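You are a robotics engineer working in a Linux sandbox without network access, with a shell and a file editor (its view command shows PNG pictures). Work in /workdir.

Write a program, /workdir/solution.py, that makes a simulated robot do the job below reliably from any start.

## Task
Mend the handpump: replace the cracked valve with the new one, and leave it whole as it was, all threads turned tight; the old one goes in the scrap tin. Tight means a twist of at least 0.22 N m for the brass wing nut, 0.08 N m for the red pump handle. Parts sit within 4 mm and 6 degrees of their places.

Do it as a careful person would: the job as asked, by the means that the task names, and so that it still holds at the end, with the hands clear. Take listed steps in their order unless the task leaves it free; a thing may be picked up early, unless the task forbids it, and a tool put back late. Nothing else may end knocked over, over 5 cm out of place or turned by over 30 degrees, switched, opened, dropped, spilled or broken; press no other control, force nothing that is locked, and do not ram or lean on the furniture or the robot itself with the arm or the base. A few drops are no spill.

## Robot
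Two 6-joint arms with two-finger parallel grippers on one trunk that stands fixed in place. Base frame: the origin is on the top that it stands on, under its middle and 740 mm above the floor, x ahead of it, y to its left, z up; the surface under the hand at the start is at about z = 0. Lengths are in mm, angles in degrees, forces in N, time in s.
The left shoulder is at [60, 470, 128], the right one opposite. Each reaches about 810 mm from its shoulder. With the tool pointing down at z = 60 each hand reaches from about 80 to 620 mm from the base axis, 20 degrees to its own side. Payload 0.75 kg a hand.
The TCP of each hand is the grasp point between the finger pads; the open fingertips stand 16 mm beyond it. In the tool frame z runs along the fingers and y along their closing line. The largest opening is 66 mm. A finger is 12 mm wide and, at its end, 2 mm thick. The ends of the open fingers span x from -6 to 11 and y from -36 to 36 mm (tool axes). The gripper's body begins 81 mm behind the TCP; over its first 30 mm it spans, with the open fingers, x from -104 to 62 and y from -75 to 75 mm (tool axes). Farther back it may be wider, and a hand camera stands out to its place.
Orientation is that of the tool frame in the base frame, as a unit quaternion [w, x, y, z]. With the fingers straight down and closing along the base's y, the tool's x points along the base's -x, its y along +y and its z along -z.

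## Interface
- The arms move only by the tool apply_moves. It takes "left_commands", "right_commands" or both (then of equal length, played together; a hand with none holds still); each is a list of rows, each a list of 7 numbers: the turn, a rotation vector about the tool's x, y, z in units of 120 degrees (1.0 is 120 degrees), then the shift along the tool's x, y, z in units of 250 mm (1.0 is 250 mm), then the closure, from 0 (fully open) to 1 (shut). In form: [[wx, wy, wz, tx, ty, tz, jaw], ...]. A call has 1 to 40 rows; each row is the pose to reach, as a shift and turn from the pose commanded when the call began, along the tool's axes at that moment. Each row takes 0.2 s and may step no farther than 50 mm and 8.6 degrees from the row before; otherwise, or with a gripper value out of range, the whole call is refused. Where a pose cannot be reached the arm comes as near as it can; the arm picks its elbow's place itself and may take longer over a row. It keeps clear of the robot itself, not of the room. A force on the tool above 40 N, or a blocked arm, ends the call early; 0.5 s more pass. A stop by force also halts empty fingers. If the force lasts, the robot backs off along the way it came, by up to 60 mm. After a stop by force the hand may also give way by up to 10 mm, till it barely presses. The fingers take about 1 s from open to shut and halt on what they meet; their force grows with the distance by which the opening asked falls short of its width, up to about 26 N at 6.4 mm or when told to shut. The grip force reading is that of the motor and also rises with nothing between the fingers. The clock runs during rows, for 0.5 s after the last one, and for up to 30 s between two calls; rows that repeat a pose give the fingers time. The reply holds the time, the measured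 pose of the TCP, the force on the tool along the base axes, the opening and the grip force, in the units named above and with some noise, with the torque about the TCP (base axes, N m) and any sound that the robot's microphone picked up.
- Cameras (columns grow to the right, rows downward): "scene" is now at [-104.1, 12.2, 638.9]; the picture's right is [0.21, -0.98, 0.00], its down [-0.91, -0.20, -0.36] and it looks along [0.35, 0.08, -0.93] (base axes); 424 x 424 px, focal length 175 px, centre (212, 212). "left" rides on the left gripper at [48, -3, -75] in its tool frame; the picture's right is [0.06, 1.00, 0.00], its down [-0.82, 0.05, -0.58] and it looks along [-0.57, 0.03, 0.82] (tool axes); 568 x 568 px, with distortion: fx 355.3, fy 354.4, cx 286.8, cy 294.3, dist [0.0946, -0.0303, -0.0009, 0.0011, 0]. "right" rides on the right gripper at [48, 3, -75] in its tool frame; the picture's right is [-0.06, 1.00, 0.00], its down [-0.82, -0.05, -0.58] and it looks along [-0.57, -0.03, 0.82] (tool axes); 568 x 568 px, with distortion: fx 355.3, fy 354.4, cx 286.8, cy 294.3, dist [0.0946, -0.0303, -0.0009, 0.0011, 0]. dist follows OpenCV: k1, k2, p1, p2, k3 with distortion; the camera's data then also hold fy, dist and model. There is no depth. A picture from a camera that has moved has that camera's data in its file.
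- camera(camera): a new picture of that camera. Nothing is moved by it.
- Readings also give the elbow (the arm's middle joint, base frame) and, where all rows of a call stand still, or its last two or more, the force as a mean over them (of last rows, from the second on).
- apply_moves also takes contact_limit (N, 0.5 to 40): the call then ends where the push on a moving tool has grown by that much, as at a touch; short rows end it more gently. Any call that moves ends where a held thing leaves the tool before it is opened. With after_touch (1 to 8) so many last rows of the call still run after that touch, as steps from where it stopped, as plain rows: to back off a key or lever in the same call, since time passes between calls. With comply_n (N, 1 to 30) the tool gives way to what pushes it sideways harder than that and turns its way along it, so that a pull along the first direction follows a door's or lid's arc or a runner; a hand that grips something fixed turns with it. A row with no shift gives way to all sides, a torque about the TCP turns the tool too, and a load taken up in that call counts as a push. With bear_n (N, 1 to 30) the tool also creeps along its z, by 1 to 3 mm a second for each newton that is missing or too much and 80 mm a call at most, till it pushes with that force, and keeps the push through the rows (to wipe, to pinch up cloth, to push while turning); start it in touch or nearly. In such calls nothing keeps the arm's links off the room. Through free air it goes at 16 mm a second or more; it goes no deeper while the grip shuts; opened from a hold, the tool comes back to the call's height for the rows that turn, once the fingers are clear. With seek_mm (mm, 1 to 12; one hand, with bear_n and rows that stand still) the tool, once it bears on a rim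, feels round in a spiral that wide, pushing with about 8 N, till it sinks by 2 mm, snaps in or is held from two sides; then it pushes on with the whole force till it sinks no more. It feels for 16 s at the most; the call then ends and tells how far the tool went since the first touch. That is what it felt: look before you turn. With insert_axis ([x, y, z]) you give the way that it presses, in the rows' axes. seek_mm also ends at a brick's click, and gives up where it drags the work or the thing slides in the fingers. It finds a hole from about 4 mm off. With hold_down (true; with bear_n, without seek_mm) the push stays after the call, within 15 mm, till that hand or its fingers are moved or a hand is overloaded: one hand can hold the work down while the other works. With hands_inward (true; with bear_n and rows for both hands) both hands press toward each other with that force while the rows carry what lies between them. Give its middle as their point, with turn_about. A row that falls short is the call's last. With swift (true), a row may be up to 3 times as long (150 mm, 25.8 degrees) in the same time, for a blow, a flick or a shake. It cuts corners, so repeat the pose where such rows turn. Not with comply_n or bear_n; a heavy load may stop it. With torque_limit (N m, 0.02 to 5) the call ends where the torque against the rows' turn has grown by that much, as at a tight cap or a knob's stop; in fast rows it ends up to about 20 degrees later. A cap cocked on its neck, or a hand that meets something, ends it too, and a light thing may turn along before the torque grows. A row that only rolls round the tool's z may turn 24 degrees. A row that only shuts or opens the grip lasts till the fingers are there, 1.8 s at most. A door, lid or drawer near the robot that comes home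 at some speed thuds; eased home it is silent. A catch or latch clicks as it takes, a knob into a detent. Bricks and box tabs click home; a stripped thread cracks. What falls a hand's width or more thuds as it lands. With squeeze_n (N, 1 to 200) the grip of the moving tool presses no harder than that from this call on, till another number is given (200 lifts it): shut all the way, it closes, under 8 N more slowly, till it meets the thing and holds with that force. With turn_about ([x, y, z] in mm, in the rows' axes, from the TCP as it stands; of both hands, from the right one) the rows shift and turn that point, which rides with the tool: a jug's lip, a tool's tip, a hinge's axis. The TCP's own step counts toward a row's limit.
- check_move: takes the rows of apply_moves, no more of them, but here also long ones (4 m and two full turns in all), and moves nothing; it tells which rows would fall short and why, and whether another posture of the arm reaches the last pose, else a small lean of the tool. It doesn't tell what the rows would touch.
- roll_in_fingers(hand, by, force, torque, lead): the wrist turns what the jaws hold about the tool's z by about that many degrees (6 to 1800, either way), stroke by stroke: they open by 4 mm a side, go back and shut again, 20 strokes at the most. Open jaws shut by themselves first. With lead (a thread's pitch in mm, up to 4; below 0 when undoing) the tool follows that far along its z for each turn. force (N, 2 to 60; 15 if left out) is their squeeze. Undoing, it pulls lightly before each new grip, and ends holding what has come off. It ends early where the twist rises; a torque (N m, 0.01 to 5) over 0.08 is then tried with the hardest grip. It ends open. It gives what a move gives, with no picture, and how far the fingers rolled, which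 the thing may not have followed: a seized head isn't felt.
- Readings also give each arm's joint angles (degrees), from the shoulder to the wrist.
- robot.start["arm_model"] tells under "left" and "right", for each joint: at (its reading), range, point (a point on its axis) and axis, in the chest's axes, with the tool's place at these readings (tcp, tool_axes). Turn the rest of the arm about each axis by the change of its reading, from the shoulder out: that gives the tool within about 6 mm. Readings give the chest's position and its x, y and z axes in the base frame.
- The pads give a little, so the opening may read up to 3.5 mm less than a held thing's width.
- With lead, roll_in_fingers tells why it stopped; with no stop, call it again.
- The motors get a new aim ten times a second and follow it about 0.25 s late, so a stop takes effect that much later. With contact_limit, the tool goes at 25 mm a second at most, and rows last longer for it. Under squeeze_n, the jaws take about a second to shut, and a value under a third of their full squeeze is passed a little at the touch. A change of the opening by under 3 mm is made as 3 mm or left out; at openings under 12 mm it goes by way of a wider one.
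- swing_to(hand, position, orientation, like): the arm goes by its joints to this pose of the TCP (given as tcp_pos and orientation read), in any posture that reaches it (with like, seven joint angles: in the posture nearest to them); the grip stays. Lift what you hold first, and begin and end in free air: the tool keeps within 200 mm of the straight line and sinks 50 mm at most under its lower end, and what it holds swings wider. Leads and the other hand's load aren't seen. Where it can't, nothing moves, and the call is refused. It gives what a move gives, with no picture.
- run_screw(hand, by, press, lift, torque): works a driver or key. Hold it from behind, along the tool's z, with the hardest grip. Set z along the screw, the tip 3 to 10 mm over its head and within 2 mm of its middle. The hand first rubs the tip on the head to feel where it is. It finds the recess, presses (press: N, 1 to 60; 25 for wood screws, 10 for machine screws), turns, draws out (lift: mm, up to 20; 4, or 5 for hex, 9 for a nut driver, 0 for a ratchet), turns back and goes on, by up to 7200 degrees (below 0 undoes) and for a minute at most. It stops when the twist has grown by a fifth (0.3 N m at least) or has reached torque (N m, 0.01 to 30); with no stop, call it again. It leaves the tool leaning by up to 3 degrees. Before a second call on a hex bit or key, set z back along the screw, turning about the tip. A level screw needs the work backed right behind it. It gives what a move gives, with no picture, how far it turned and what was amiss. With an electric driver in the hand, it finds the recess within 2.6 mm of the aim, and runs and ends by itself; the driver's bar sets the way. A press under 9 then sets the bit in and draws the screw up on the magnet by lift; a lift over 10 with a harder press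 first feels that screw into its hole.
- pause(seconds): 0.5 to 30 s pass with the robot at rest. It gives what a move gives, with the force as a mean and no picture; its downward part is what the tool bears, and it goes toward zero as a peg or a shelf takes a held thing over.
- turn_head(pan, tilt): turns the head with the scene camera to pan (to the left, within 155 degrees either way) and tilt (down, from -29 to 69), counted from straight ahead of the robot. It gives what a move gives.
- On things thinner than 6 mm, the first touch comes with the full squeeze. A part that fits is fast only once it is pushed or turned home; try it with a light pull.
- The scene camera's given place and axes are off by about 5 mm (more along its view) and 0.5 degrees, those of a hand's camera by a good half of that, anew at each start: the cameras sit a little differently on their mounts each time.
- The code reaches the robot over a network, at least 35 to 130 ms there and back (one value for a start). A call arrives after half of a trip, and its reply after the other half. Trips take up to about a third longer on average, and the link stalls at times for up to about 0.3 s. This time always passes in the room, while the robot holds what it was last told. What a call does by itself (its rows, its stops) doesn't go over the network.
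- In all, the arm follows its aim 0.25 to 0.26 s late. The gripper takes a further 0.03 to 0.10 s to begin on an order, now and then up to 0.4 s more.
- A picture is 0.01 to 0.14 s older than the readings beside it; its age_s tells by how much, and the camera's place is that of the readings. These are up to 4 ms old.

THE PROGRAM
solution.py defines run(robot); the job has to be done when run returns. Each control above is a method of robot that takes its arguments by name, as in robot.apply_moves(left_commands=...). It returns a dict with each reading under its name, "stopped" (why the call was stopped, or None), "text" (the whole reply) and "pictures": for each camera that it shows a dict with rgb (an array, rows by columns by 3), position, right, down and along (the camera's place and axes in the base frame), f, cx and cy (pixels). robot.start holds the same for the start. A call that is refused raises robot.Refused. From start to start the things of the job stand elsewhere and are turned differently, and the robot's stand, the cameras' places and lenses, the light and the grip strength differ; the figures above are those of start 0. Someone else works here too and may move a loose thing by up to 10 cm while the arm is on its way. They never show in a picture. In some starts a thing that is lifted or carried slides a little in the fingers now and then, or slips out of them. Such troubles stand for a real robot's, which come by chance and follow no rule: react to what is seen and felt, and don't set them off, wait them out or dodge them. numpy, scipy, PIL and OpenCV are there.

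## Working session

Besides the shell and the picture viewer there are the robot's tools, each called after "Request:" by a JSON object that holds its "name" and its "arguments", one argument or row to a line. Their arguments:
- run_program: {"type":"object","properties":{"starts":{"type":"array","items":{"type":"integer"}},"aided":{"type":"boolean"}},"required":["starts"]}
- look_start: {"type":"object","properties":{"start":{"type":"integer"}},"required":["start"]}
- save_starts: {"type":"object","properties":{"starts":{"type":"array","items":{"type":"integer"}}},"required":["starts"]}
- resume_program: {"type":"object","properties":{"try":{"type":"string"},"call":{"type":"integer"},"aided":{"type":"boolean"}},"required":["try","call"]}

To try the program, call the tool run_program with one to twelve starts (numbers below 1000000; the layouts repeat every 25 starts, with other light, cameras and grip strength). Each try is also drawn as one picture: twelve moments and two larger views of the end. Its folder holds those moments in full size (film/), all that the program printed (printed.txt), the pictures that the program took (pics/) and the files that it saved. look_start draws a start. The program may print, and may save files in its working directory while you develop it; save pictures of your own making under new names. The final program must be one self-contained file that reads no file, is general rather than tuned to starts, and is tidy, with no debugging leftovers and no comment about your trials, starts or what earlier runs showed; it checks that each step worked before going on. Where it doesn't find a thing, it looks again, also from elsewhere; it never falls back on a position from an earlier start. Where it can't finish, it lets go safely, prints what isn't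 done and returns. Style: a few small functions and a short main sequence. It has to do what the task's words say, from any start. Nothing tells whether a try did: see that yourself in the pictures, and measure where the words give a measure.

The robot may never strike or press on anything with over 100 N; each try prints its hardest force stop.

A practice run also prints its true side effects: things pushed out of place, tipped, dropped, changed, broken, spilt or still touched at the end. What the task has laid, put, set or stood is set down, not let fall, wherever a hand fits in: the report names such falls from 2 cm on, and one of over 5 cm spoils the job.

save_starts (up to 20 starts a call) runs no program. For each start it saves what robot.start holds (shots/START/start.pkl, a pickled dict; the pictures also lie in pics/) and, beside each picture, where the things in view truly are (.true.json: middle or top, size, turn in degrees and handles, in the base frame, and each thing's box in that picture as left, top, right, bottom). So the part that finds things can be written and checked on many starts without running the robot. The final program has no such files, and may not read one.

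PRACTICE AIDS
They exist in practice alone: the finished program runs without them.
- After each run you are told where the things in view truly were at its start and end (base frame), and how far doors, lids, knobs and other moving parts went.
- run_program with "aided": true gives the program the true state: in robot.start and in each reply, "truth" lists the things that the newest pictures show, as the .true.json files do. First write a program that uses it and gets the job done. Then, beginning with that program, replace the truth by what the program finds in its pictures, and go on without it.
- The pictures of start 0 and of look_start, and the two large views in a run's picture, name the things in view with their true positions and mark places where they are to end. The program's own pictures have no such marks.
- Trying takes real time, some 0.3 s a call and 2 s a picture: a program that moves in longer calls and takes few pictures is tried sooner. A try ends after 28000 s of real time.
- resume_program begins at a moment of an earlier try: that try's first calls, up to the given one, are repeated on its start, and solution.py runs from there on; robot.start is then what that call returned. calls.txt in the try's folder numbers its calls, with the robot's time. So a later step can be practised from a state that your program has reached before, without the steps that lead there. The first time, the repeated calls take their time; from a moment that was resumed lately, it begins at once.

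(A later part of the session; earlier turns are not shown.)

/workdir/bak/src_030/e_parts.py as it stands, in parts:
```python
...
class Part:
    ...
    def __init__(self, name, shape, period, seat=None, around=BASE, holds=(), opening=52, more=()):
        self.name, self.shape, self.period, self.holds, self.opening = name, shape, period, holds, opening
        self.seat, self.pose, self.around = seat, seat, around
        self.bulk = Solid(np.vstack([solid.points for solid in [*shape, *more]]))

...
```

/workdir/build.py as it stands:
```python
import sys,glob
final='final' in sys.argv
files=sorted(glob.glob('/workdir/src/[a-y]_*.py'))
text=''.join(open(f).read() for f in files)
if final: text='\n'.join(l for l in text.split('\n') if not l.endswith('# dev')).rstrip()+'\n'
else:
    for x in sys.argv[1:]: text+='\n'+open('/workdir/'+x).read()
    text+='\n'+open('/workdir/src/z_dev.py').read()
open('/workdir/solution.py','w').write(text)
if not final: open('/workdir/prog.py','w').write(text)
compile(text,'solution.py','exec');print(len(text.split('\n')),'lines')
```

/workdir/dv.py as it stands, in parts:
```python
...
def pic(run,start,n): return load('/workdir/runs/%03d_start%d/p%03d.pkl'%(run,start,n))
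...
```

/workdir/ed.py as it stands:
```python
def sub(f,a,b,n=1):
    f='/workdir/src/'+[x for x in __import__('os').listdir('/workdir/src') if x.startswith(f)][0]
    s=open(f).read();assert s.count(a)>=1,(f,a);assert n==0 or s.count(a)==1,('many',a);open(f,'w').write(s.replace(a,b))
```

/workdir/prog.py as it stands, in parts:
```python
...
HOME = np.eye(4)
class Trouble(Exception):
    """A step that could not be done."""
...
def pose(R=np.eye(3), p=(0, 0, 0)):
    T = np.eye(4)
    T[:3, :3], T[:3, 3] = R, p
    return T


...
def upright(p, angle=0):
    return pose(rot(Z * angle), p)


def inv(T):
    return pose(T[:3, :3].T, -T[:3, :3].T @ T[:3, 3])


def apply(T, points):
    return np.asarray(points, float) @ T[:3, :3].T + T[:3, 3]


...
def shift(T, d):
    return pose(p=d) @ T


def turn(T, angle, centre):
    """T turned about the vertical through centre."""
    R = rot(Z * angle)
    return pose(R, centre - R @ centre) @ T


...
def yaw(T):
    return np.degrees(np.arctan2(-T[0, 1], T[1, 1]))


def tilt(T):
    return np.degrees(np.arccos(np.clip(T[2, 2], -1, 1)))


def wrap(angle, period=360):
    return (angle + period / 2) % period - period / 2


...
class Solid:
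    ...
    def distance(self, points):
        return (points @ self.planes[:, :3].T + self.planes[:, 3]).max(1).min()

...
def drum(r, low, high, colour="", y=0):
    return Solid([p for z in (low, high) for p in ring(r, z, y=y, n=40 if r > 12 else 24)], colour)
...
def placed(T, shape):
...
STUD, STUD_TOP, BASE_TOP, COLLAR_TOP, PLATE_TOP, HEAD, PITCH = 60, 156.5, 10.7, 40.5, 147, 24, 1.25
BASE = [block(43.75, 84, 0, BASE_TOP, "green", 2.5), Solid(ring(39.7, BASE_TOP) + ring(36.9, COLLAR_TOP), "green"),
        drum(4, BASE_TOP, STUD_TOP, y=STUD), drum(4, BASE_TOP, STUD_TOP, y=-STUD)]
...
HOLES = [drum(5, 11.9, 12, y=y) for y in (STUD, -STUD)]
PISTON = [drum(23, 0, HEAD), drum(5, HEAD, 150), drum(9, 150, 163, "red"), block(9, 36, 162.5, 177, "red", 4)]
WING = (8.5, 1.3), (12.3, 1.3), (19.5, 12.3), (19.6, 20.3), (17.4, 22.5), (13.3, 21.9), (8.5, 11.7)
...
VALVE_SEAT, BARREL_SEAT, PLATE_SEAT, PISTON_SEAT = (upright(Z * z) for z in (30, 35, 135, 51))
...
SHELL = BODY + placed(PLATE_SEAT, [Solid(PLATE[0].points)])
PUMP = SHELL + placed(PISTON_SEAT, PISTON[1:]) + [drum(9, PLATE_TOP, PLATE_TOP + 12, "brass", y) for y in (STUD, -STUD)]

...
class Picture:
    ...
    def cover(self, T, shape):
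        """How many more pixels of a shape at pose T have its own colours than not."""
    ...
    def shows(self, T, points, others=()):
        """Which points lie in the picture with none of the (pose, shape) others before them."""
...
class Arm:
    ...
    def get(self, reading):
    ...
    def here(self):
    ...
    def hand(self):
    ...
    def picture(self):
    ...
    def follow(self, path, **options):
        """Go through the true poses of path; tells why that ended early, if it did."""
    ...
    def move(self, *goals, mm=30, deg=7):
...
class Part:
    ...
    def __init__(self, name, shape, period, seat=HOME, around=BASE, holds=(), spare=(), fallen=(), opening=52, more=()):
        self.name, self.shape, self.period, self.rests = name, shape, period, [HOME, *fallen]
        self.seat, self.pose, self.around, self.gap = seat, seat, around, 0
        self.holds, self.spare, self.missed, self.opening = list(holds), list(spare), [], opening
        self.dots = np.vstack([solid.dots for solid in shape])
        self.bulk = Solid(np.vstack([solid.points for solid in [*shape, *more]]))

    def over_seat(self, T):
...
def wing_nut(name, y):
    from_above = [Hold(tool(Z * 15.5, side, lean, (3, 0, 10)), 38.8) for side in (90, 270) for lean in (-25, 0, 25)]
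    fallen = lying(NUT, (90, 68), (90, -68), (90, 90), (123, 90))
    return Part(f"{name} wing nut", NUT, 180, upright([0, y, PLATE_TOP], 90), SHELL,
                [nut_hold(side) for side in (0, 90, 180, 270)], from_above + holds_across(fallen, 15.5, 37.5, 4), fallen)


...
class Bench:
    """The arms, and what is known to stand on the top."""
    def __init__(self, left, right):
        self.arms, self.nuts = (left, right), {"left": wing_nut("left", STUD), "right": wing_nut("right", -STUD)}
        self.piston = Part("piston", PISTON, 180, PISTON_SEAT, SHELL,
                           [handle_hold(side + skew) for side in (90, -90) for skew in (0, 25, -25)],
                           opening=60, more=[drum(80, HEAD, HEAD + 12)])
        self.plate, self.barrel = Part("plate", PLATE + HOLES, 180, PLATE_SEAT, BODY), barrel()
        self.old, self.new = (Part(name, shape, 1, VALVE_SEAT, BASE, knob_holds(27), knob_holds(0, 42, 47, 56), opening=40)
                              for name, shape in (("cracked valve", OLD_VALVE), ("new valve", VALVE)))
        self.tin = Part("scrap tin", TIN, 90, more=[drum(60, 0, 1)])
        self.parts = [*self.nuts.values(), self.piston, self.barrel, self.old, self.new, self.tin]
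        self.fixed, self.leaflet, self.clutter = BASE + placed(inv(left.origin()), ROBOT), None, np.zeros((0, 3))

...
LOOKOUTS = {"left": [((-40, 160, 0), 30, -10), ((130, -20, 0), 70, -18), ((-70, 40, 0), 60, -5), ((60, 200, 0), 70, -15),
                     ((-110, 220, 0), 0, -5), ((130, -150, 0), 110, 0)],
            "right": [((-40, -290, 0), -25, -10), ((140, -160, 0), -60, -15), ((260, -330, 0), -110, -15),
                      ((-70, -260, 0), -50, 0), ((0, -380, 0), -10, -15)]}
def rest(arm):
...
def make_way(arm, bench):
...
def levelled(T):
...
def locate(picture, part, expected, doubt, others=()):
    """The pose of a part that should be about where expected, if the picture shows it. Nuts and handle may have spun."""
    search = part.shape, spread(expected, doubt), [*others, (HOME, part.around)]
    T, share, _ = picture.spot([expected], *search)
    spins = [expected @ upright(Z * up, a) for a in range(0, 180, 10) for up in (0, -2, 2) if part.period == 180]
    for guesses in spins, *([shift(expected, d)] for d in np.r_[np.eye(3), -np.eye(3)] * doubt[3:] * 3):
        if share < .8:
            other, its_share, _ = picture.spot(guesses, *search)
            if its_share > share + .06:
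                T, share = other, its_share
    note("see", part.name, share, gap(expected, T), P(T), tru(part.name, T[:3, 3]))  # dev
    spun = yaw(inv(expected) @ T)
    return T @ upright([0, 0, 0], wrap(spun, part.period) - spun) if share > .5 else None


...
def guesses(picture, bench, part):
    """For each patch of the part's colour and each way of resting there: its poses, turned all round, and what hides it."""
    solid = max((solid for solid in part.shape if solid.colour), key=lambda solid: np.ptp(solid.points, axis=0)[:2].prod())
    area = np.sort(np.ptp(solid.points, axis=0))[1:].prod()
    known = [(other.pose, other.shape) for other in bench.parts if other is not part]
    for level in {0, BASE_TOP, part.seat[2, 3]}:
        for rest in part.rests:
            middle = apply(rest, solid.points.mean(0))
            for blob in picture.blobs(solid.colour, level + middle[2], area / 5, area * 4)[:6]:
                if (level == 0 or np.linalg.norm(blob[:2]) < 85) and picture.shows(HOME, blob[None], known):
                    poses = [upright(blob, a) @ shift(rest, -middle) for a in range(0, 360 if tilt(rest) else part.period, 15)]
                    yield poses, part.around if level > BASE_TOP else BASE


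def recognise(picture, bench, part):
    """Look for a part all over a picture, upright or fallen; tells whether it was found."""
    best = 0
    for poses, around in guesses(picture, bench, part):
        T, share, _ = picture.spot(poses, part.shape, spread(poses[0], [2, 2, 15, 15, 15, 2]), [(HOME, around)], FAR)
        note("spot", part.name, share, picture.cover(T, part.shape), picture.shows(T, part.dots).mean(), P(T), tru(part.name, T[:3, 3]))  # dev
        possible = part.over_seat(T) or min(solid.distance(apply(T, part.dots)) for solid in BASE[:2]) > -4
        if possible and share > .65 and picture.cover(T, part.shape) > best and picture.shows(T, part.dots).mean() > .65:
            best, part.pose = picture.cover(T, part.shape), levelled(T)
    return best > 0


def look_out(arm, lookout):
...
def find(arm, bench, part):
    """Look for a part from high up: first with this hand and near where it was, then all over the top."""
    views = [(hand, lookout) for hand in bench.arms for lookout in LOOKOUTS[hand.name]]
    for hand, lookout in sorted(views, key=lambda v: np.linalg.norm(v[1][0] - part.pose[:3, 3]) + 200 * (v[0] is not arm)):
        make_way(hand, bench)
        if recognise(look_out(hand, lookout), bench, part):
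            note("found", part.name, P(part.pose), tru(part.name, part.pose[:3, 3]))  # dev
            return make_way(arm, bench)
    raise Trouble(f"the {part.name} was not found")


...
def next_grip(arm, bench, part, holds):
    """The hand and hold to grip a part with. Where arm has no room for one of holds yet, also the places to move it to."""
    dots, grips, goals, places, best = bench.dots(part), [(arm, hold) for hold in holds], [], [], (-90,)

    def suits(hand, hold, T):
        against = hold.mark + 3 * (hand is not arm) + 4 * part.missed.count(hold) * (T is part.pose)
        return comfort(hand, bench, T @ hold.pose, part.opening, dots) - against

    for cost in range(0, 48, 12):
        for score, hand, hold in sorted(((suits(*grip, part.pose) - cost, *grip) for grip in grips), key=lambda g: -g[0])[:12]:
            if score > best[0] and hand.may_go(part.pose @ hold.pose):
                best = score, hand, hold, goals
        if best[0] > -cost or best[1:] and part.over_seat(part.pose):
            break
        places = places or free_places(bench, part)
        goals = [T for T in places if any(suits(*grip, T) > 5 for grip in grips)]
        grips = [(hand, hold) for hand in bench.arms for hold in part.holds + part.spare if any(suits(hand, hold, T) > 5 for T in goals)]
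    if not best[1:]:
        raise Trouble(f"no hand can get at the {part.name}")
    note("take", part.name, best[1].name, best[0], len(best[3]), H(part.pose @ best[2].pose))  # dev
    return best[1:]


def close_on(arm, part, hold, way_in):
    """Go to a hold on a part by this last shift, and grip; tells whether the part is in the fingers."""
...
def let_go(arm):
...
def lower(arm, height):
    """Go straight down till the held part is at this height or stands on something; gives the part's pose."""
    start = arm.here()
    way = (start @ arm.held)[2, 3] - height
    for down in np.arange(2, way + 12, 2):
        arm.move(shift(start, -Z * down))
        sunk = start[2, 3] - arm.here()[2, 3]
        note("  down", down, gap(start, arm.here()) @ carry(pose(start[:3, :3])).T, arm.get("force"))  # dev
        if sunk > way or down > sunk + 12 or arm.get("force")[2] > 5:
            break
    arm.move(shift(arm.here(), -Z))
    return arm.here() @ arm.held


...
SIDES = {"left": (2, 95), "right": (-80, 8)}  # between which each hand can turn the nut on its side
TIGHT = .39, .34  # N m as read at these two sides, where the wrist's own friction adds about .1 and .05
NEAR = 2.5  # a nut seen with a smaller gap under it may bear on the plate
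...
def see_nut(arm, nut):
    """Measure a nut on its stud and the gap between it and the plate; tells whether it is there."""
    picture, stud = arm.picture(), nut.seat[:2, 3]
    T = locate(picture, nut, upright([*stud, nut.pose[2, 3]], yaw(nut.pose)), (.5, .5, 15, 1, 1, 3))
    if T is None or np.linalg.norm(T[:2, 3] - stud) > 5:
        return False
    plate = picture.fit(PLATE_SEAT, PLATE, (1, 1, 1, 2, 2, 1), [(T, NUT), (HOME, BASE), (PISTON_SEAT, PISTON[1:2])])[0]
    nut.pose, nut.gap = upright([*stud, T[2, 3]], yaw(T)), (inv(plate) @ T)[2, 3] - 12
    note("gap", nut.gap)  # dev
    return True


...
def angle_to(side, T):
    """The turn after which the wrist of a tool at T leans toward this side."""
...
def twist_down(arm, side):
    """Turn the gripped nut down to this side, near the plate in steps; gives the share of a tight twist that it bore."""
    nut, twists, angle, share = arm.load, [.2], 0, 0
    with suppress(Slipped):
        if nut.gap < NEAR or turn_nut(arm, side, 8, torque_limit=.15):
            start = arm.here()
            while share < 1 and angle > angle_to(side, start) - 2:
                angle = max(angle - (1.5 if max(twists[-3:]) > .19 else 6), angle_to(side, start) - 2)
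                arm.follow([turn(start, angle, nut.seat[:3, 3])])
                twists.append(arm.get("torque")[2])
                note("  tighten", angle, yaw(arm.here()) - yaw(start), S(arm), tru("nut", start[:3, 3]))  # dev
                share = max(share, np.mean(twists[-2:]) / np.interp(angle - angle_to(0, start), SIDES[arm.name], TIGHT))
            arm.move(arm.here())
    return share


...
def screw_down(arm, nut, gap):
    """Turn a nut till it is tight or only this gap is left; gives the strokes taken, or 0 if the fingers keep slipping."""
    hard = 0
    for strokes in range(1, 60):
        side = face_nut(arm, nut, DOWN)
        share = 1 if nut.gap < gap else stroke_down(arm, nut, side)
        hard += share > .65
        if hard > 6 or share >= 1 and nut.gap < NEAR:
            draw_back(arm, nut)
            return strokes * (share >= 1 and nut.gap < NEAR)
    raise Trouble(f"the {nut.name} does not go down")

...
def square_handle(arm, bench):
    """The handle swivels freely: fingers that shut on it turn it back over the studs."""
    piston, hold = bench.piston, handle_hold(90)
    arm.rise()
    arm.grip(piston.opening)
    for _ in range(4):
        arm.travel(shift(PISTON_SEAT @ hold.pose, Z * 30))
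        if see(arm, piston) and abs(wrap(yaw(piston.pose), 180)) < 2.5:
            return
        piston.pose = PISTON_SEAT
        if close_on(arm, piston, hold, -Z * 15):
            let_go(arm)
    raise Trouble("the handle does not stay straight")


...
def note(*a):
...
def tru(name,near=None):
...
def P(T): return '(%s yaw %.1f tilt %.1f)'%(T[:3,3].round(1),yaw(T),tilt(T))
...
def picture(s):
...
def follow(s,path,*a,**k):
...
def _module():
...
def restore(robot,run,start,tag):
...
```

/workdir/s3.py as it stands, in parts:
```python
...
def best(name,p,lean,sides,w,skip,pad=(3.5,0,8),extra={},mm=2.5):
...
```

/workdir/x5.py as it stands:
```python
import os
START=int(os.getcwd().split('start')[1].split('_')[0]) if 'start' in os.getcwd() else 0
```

View /workdir/v/a.png

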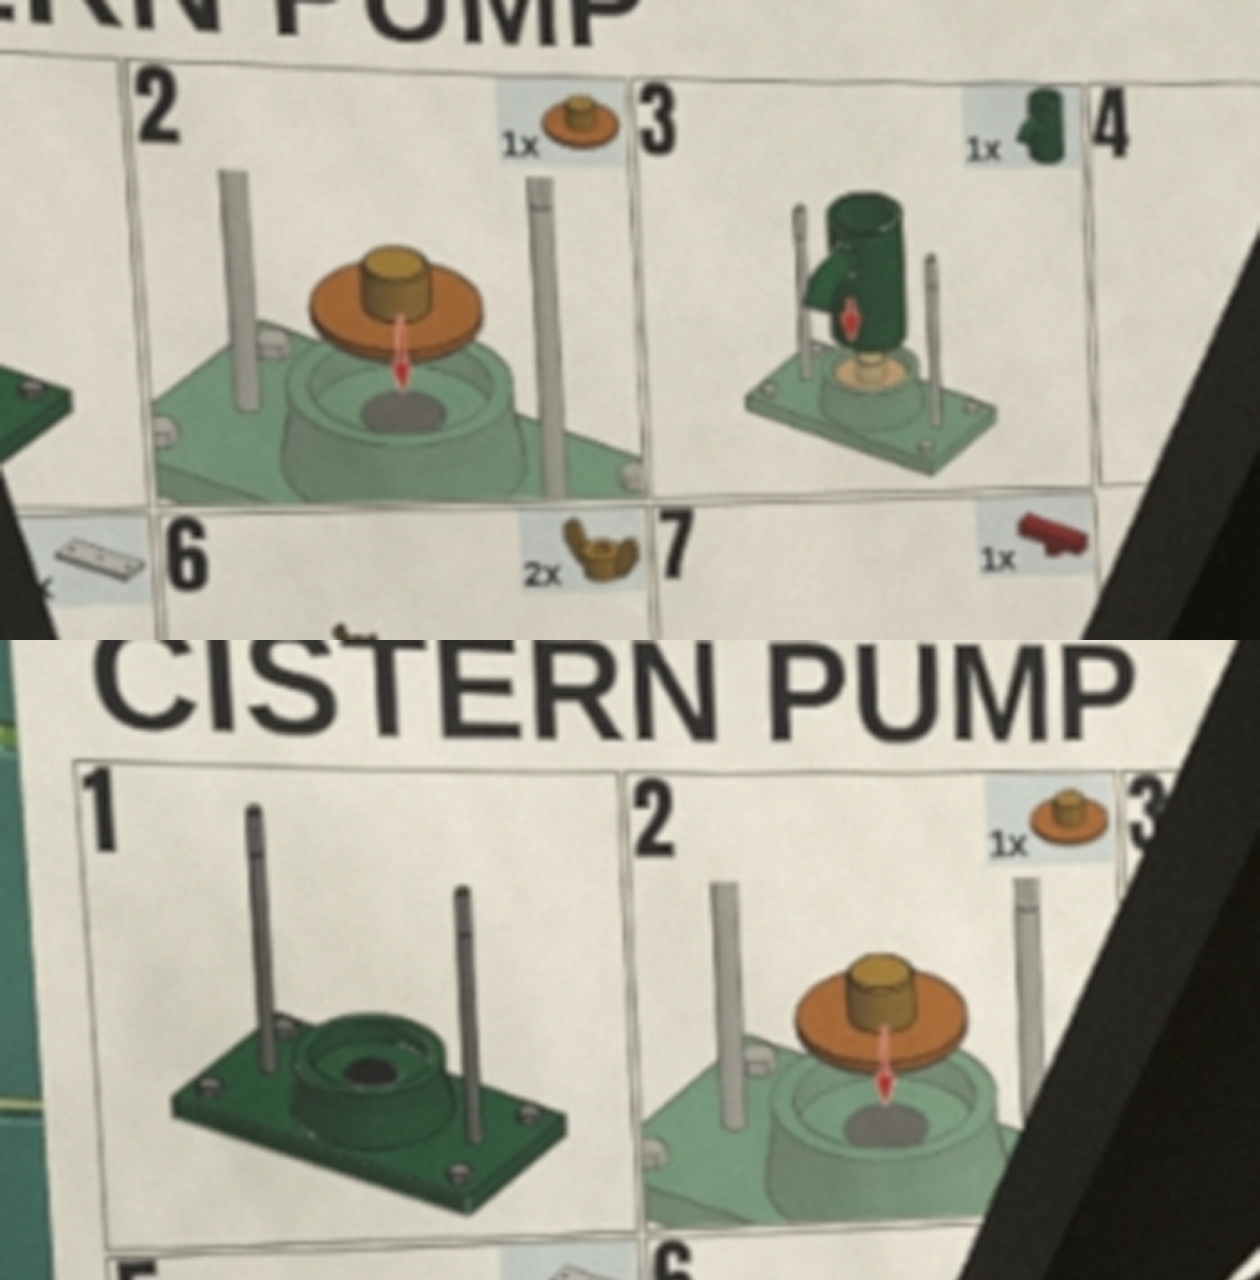

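```bash
cd /workdir; cp -r src bak/src_035; cat > e1.py <<'E'
from ed import sub
# 1 piston without its hidden head
sub('b','PISTON = [drum(23, 0, HEAD), drum(5, HEAD, 150),','PISTON = [drum(5, HEAD + 12, 150),')
sub('b','placed(PISTON_SEAT, PISTON[1:])','placed(PISTON_SEAT, PISTON)')
sub('h','PISTON[1:2]','PISTON[:1]')
sub('e','more=[drum(80, HEAD, HEAD + 12)]','more=[drum(23, 0, HEAD), drum(80, HEAD, HEAD + 12)]')
# 2 finding
sub('e','(90, 90), (123, 90))','(90, 90), (123, 90), (180, 90))')
sub('f','for up in (0, -2, 2) if part.period == 180]','for up in (0, -2, 2)\n             if part.period == 180 and tilt(expected) < 20]')
sub('f','''                    poses = [upright(blob, a) @ shift(rest, -middle) for a in range(0, 360 if tilt(rest) else part.period, 15)]
                    yield poses, part.around if level > BASE_TOP else BASE
''','''                    angles = range(0, part.period if abs(rest[2, 2]) > .99 else 360, 15)
                    yield [upright(blob, a) @ shift(rest, -middle) for a in angles], part.around if level > BASE_TOP else BASE


def has_room(bench, part, T):
    """Whether a part can be at T without sinking into the pump's foot or into a known thing."""
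    others = [(HOME, BASE[:2]), *((other.pose, other.shape) for other in bench.parts if other is not part)]
    return part.over_seat(T) or all(solid.distance(apply(inv(place) @ T, part.dots)) > -4 for place, shape in others for solid in shape)
''')
sub('f','def recognise(picture, bench, part):','def recognise(picture, bench, part, least=.65):')
sub('f','''        possible = part.over_seat(T) or min(solid.distance(apply(T, part.dots)) for solid in BASE[:2]) > -4
        if possible and share > .65 and picture.cover(T, part.shape) > best and picture.shows(T, part.dots).mean() > .65:
            best, part.pose = picture.cover(T, part.shape), levelled(T)
''','''        worth = picture.cover(T, part.shape) * (share - .45)
        if share > least and worth > best and has_room(bench, part, T) and picture.shows(T, part.dots).mean() > .65:
            best, part.pose = worth, levelled(T)
''')
sub('f','''    """Look for a part from high up: first with this hand and near where it was, then all over the top."""
    views = [(hand, lookout) for hand in bench.arms for lookout in LOOKOUTS[hand.name]]
''','''    """Look for a part from where the hand is, then from high up: first near where it was, then all over the top."""
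    pictures, views = [arm.picture()], [(hand, lookout) for hand in bench.arms for lookout in LOOKOUTS[hand.name]]
''')
sub('f','''        make_way(hand, bench)
        if recognise(look_out(hand, lookout), bench, part):
            note("found", part.name, P(part.pose), tru(part.name, part.pose[:3, 3]))  # dev
            return make_way(arm, bench)
    raise Trouble(f"the {part.name} was not found")
''','''        if recognise(pictures[-1], bench, part):
            break
        make_way(hand, bench)
        pictures.append(look_out(hand, lookout))
    else:
        if not any(recognise(picture, bench, part, .5) for picture in pictures):
            raise Trouble(f"the {part.name} was not found")
    note("found", part.name, P(part.pose), tru(part.name, part.pose[:3, 3]))  # dev
    make_way(arm, bench)
''')
sub('g','''    if not best[1:]:
        raise Trouble(f"no hand''','''    if not best[1:]:
        find(arm, bench, part)  # a next try should not start from a misjudged pose
        raise Trouble(f"no hand''')
# 3 handle
sub('i','''    """The handle swivels freely: fingers that shut on it turn it back over the studs."""''','''    """Turn the handle back over the studs. It swivels freely, so the shutting fingers do the last of that."""''')
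sub('i','''        piston.pose = PISTON_SEAT
        if close_on(arm, piston, hold, -Z * 15):
            let_go(arm)
''','''        spun = np.clip(wrap(yaw(piston.pose) + 48, 180) - 28, -100, 0)
        piston.pose = turn(PISTON_SEAT, spun, Z)
        arm.move(shift(piston.pose @ hold.pose, Z * 30))
        if close_on(arm, piston, hold, -Z * 15):
            arm.move(*(turn(arm.here(), -spun * k, Z) for k in (.25, .5, .75, 1)))
            let_go(arm)
''')
# 4 tight
sub('h','''TIGHT = .39, .34  # N m as read at these two sides, where the wrist's own friction adds about .1 and .05''','''TIGHT = .27  # N m beyond what is read while the nut runs free''')
sub('h','''    nut, twists, angle, share = arm.load, [.2], 0, 0
''','''    nut, angle, shares = arm.load, 0, [0, 0, 0, .5]
''')
sub('h','''            start = arm.here()
            while share < 1 and angle > angle_to(side, start) - 2:
                angle = max(angle - (1.5 if max(twists[-3:]) > .19 else 6), angle_to(side, start) - 2)
                arm.follow([turn(start, angle, nut.seat[:3, 3])])
                twists.append(arm.get("torque")[2])
''','''            start, end = arm.here(), angle_to(side, arm.here()) - 2
            while min(shares[-4:]) < 1 and (angle > end or shares[-1] >= 1):
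                if shares[-1] < 1:
                    angle = max(angle - (1.5 if max(shares[-3:]) > .4 else 6), end)
                arm.follow([turn(start, angle, nut.seat[:3, 3])])
                twist = arm.get("torque")[2]
                nut.drag += [twist] * (twist < .19)
                shares.append((twist - np.median(nut.drag)) / TIGHT)
''')
sub('h','''                share = max(share, np.mean(twists[-2:]) / np.interp(angle - angle_to(0, start), SIDES[arm.name], TIGHT))
''','')
sub('h','''            arm.move(arm.here())
    return share
''','''            arm.move(arm.here())
    return max(min(shares[i:i + 4]) for i in range(len(shares) - 3))
''')
sub('h','''gives the share of a tight twist that it bore."""
    nut, angle''','''gives the share of a tight twist that it bore.

    The readings chatter, so a twist counts only if four in a row show it."""
    nut, angle''')
sub('h','hard += share > .65','hard += share > .5')
sub('e','self.seat, self.pose, self.around, self.gap = seat, seat, around, 0','self.seat, self.pose, self.around = seat, seat, around\n        self.gap, self.drag = 0, [.08]  # of a nut: how far it stands off the plate, and the twists read while it ran free')
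E
python3 e1.py; python3 build.py x5.py; cat t_plan.py | head -40; cat dv.py | head -30
```

```text
1507 lines
# planner on displaced / fallen parts (kinematic)
import sys,time
from dry import *
rng=np.random.default_rng(int(sys.argv[2]));what=sys.argv[1];N=int(sys.argv[3])
log=[];patch('note',lambda *a:log.append('%s%s:%.0f'%(a[2][0],'>' if a[4] else '!',a[3])+'(%s)'%re.sub(r'p\[.*\] side | lean','',a[5])) if a[0]=='take' else log.append('@%s t%s(%s)'%(re.sub(r'\. +',',',a[3][2:].split(']')[0].strip())[:-3],a[3].split('tilt ')[1][:-3],re.sub(r'p\[.*\] side | lean','',a[4]))) if a[0]=='place' else None)
for i in range(N):
    s=int(rng.integers(25));S0.update(s=s,bench=None,arms=[],rows=0)
    L,R=Arm(Rb,'left'),Arm(Rb,'right');b=prog.survey(L,R)
    b.nuts['left'].pose=upright([40,135,0],100);b.nuts['right'].pose=upright([300,-250,0],-90);b.piston.pose=upright([270,-380,0],25);b.old.pose=b.tin.pose
    b.barrel.pose=upright([45,-150,0],-35)
    part,arm={'barrel':(b.barrel,L),'valve':(b.new,L),'nutL':(b.nuts['left'],L),'nutR':(b.nuts['right'],R),'piston':(b.piston,R)}[what.rstrip('_')]
    home=part.pose
    while True:
        rest=part.rests[1+int(rng.integers(len(part.rests)-1))] if what[-1]=='_' else HOME
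        T=upright(home[:3,3]+heading(rng.uniform(0,360))*rng.uniform(40,100),rng.uniform(0,360) if what[-1]=='_' else yaw(home)+rng.uniform(-30,30))@rest
        if part.bulk.distance(apply(inv(T),b.dots(part)))>8 and b.leaflet.distance(apply(T,part.bulk.dots))>5 and min(x.distance(T[None,:3,3]+Z*5) for x in [*placed(pose(p=-O),ROBOT),*BASE,*placed(b.tin.pose,[b.tin.bulk])])>10: break
    part.pose=T;log.clear();t=time.time()
    try: prog.take(arm,b,part);r='ok'
    except Trouble as e: r='FAIL '+str(e)[:22]
    print(s,T[:2,3].astype(int),'t%.0f'%tilt(T),'%4.0f'%np.degrees(np.arctan2(T[1,2],T[0,2])) if what[-1]=='_' else '',r,'%.0fs'%(time.time()-t),' '.join(log)[:150])
for (tag,k),v in S0['worst'].items():
    if v[0]<3 and 'look_out' not in tag: print(tag,'|',k,'%.0f'%v[0],'s%d'%v[1],*v[2:])
# offline helpers
from prog import *
import prog,pickle,glob,os
prog.LOG[0]=open('/dev/null','w')
def load(f):
    d=pickle.load(open(f,'rb'));p=Picture(d['data'],d['place'],[(d['tool'],fingers(d['width']))],d['gains']);p.rgb=d['data']['rgb'];p.d=d;p.tag=f.split('/')[-2][4:]+' '+f[-7:-4];return p
def pic(run,start,n): return load('/workdir/runs/%03d_start%d/p%03d.pkl'%(run,start,n))
def draw(p,items=(),k=1.,flip=True,crop=None,text=None):
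    im=cv2.resize(p.rgb[:,:,::-1],None,fx=k,fy=k,interpolation=cv2.INTER_CUBIC if k>1 else cv2.INTER_AREA)
    for n,(T,shape) in enumerate(items):
        Q,_,_=p.outline(T,shape,[it for j,it in enumerate(items) if j!=n],step=5/k)
        for u in p.pixels(T,Q): cv2.circle(im,tuple((((u+.5)*k-.5)*16).astype(int)),12,[(255,0,255),(255,255,0),(0,255,255)][n%3],-1,cv2.LINE_AA,4)
    if crop is not None:
        c,h=crop;c=(np.array(c)*k).astype(int);h=int(round(h*k));im=cv2.copyMakeBorder(im,h,h,h,h,0);c=c.clip(0,len(im)-2*h);im=im[c[1]:c[1]+2*h,c[0]:c[0]+2*h]
    im=np.ascontiguousarray(im[::-1,::-1] if flip else im);cv2.putText(im,p.tag if text is None else text,(4,16),0,.5,(0,255,255),1);return im
def zoom(p,point,mm,items=(),size=320,text=None):
    d=np.linalg.norm(p.place[:3,3]-point);k=size/(mm*355/d);return draw(p,items,k,crop=(p.pixels(HOME,[point])[0],size/2/k),text=text)
def grid(ims,cols,out='/workdir/v/a.png'):
    ims=list(ims);h=max(i.shape[0] for i in ims);w=max(i.shape[1] for i in ims)
    ims=[cv2.copyMakeBorder(i,0,h-i.shape[0],0,w-i.shape[1],0) for i in ims]
    while len(ims)%cols: ims.append(ims[0]*0)
    cv2.imwrite(out,np.vstack([np.hstack(ims[i:i+cols]) for i in range(0,len(ims),cols)]))
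def seen(run,start,call,what):
    import re
    L=open('/workdir/runs/%03d_start%d/log.txt'%(run,start)).read().split('\n')
    i=[k for k,l in enumerate(L) if ' see ' in l and what in l and int(l.split()[1][1:])>=call][0]
    n=int([l for l in L[:i] if ' PIC ' in l][-1].split()[3]);m=re.search(r'\(\[(.*?)\] yaw (\S+)',L[i])
    return pic(run,start,n),upright([float(v) for v in m.group(1).split()],float(m.group(2)))
if __name__=='__main__':
    import sys
```

```bash
cd /workdir; cat > t_rec.py <<'E'
# recognise on stored pictures: t_rec.py run start ck part pic pic ...
import sys
from dv import *
run,s,ck,what=int(sys.argv[1]),int(sys.argv[2]),sys.argv[3],sys.argv[4]
prog._module();import prog
L,R,old=restore(None,run,s,ck);b=Bench(L,R)
for p,q in zip(b.parts,old.parts): p.pose=q.pose
part={'piston':b.piston,'nutL':b.nuts['left'],'nutR':b.nuts['right']}[what]
if sys.argv[5]=='spots':
    ns=[];last=None
    for l in open('runs/%03d_start%d/log.txt'%(run,s)):
        if ' PIC ' in l: last=int(l.split()[3])
        if ' found ' in l and 'nut' in l: ns.append(last)
else: ns=map(int,sys.argv[5:])
notes=[];prog.note=lambda *a:notes.append(a)
for n in ns:
    p=pic(run,s,n);prog.NOW['truth']=p.d['truth'];notes.clear();t=time.time();ok=recognise(p,b,part)
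    print(n,ok,'%.1fs'%(time.time()-t),P(part.pose) if ok else '',tru(part.name,part.pose[:3,3]),['%.2f'%a[2] for a in notes if a[2]>.45])
E
python3 t_rec.py 33 37 8 piston 122 134; grep -n 'found piston' runs/033_*/log.txt | cut -c1-120; python3 t_rec.py 33 47 2 nutR spots 2>&1 | cut -c1-190; ls runs/033_start47/ck* runs/033_start45/ck* | sed 's/.*ck_//' | tr '\n' ' '
```

```text
122 True 0.1s ([ 272.4 -379.6   -0.7] yaw 21.5 tilt 0.0) TRUE[piston [271, -380, 80] yaw -68.0 tilt 0 z [0.0, 159.0]] ['0.75']
134 True 0.1s ([ 272.8 -378.4   -1.1] yaw 22.2 tilt 0.0) TRUE[piston [271, -380, 80] yaw -68.0 tilt 0 z [0.0, 159.0]] ['0.91']
runs/033_start41/log.txt:408: 887.8 c645 found piston ([-2.1  0.4 49.8] yaw 23.3 tilt 0.0) TRUE[piston [-1, 1, 131] yaw 
Traceback (most recent call last):
  File "/workdir/t_rec.py", line 6, in <module>
    L,R,old=restore(None,run,s,ck);b=Bench(L,R)
            ~~~~~~~^^^^^^^^^^^^^^^
  File "/workdir/prog.py", line 1496, in restore
    _module();out=pickle.load(open('/workdir/runs/%03d_start%d/ck_%s.pk'%(run,start,tag),'rb'))
                              ~~~~^^^^^^^^^^^^^^^^^^^^^^^^^^^^^^^^^^^^^^^^^^^^^^^^^^^^^^^^^^^^
FileNotFoundError: [Errno 2] No such file or directory: '/workdir/runs/033_start47/ck_2.pk'
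n0.pk n1.pk n2.pk n0.pk n1.pk n2.pk n3.pk n4.pk n5.pk n6.pk n7.pk 
```

```bash
cd /workdir; (timeout 500 python3 t_plan.py nutL_ 3 24 > v/l.txt 2>&1 &  timeout 500 python3 t_plan.py nutR_ 4 24 > v/r.txt 2>&1; wait); cut -c1-170 v/l.txt; cut -c1-170 v/r.txt
```

```text
(no output)
```

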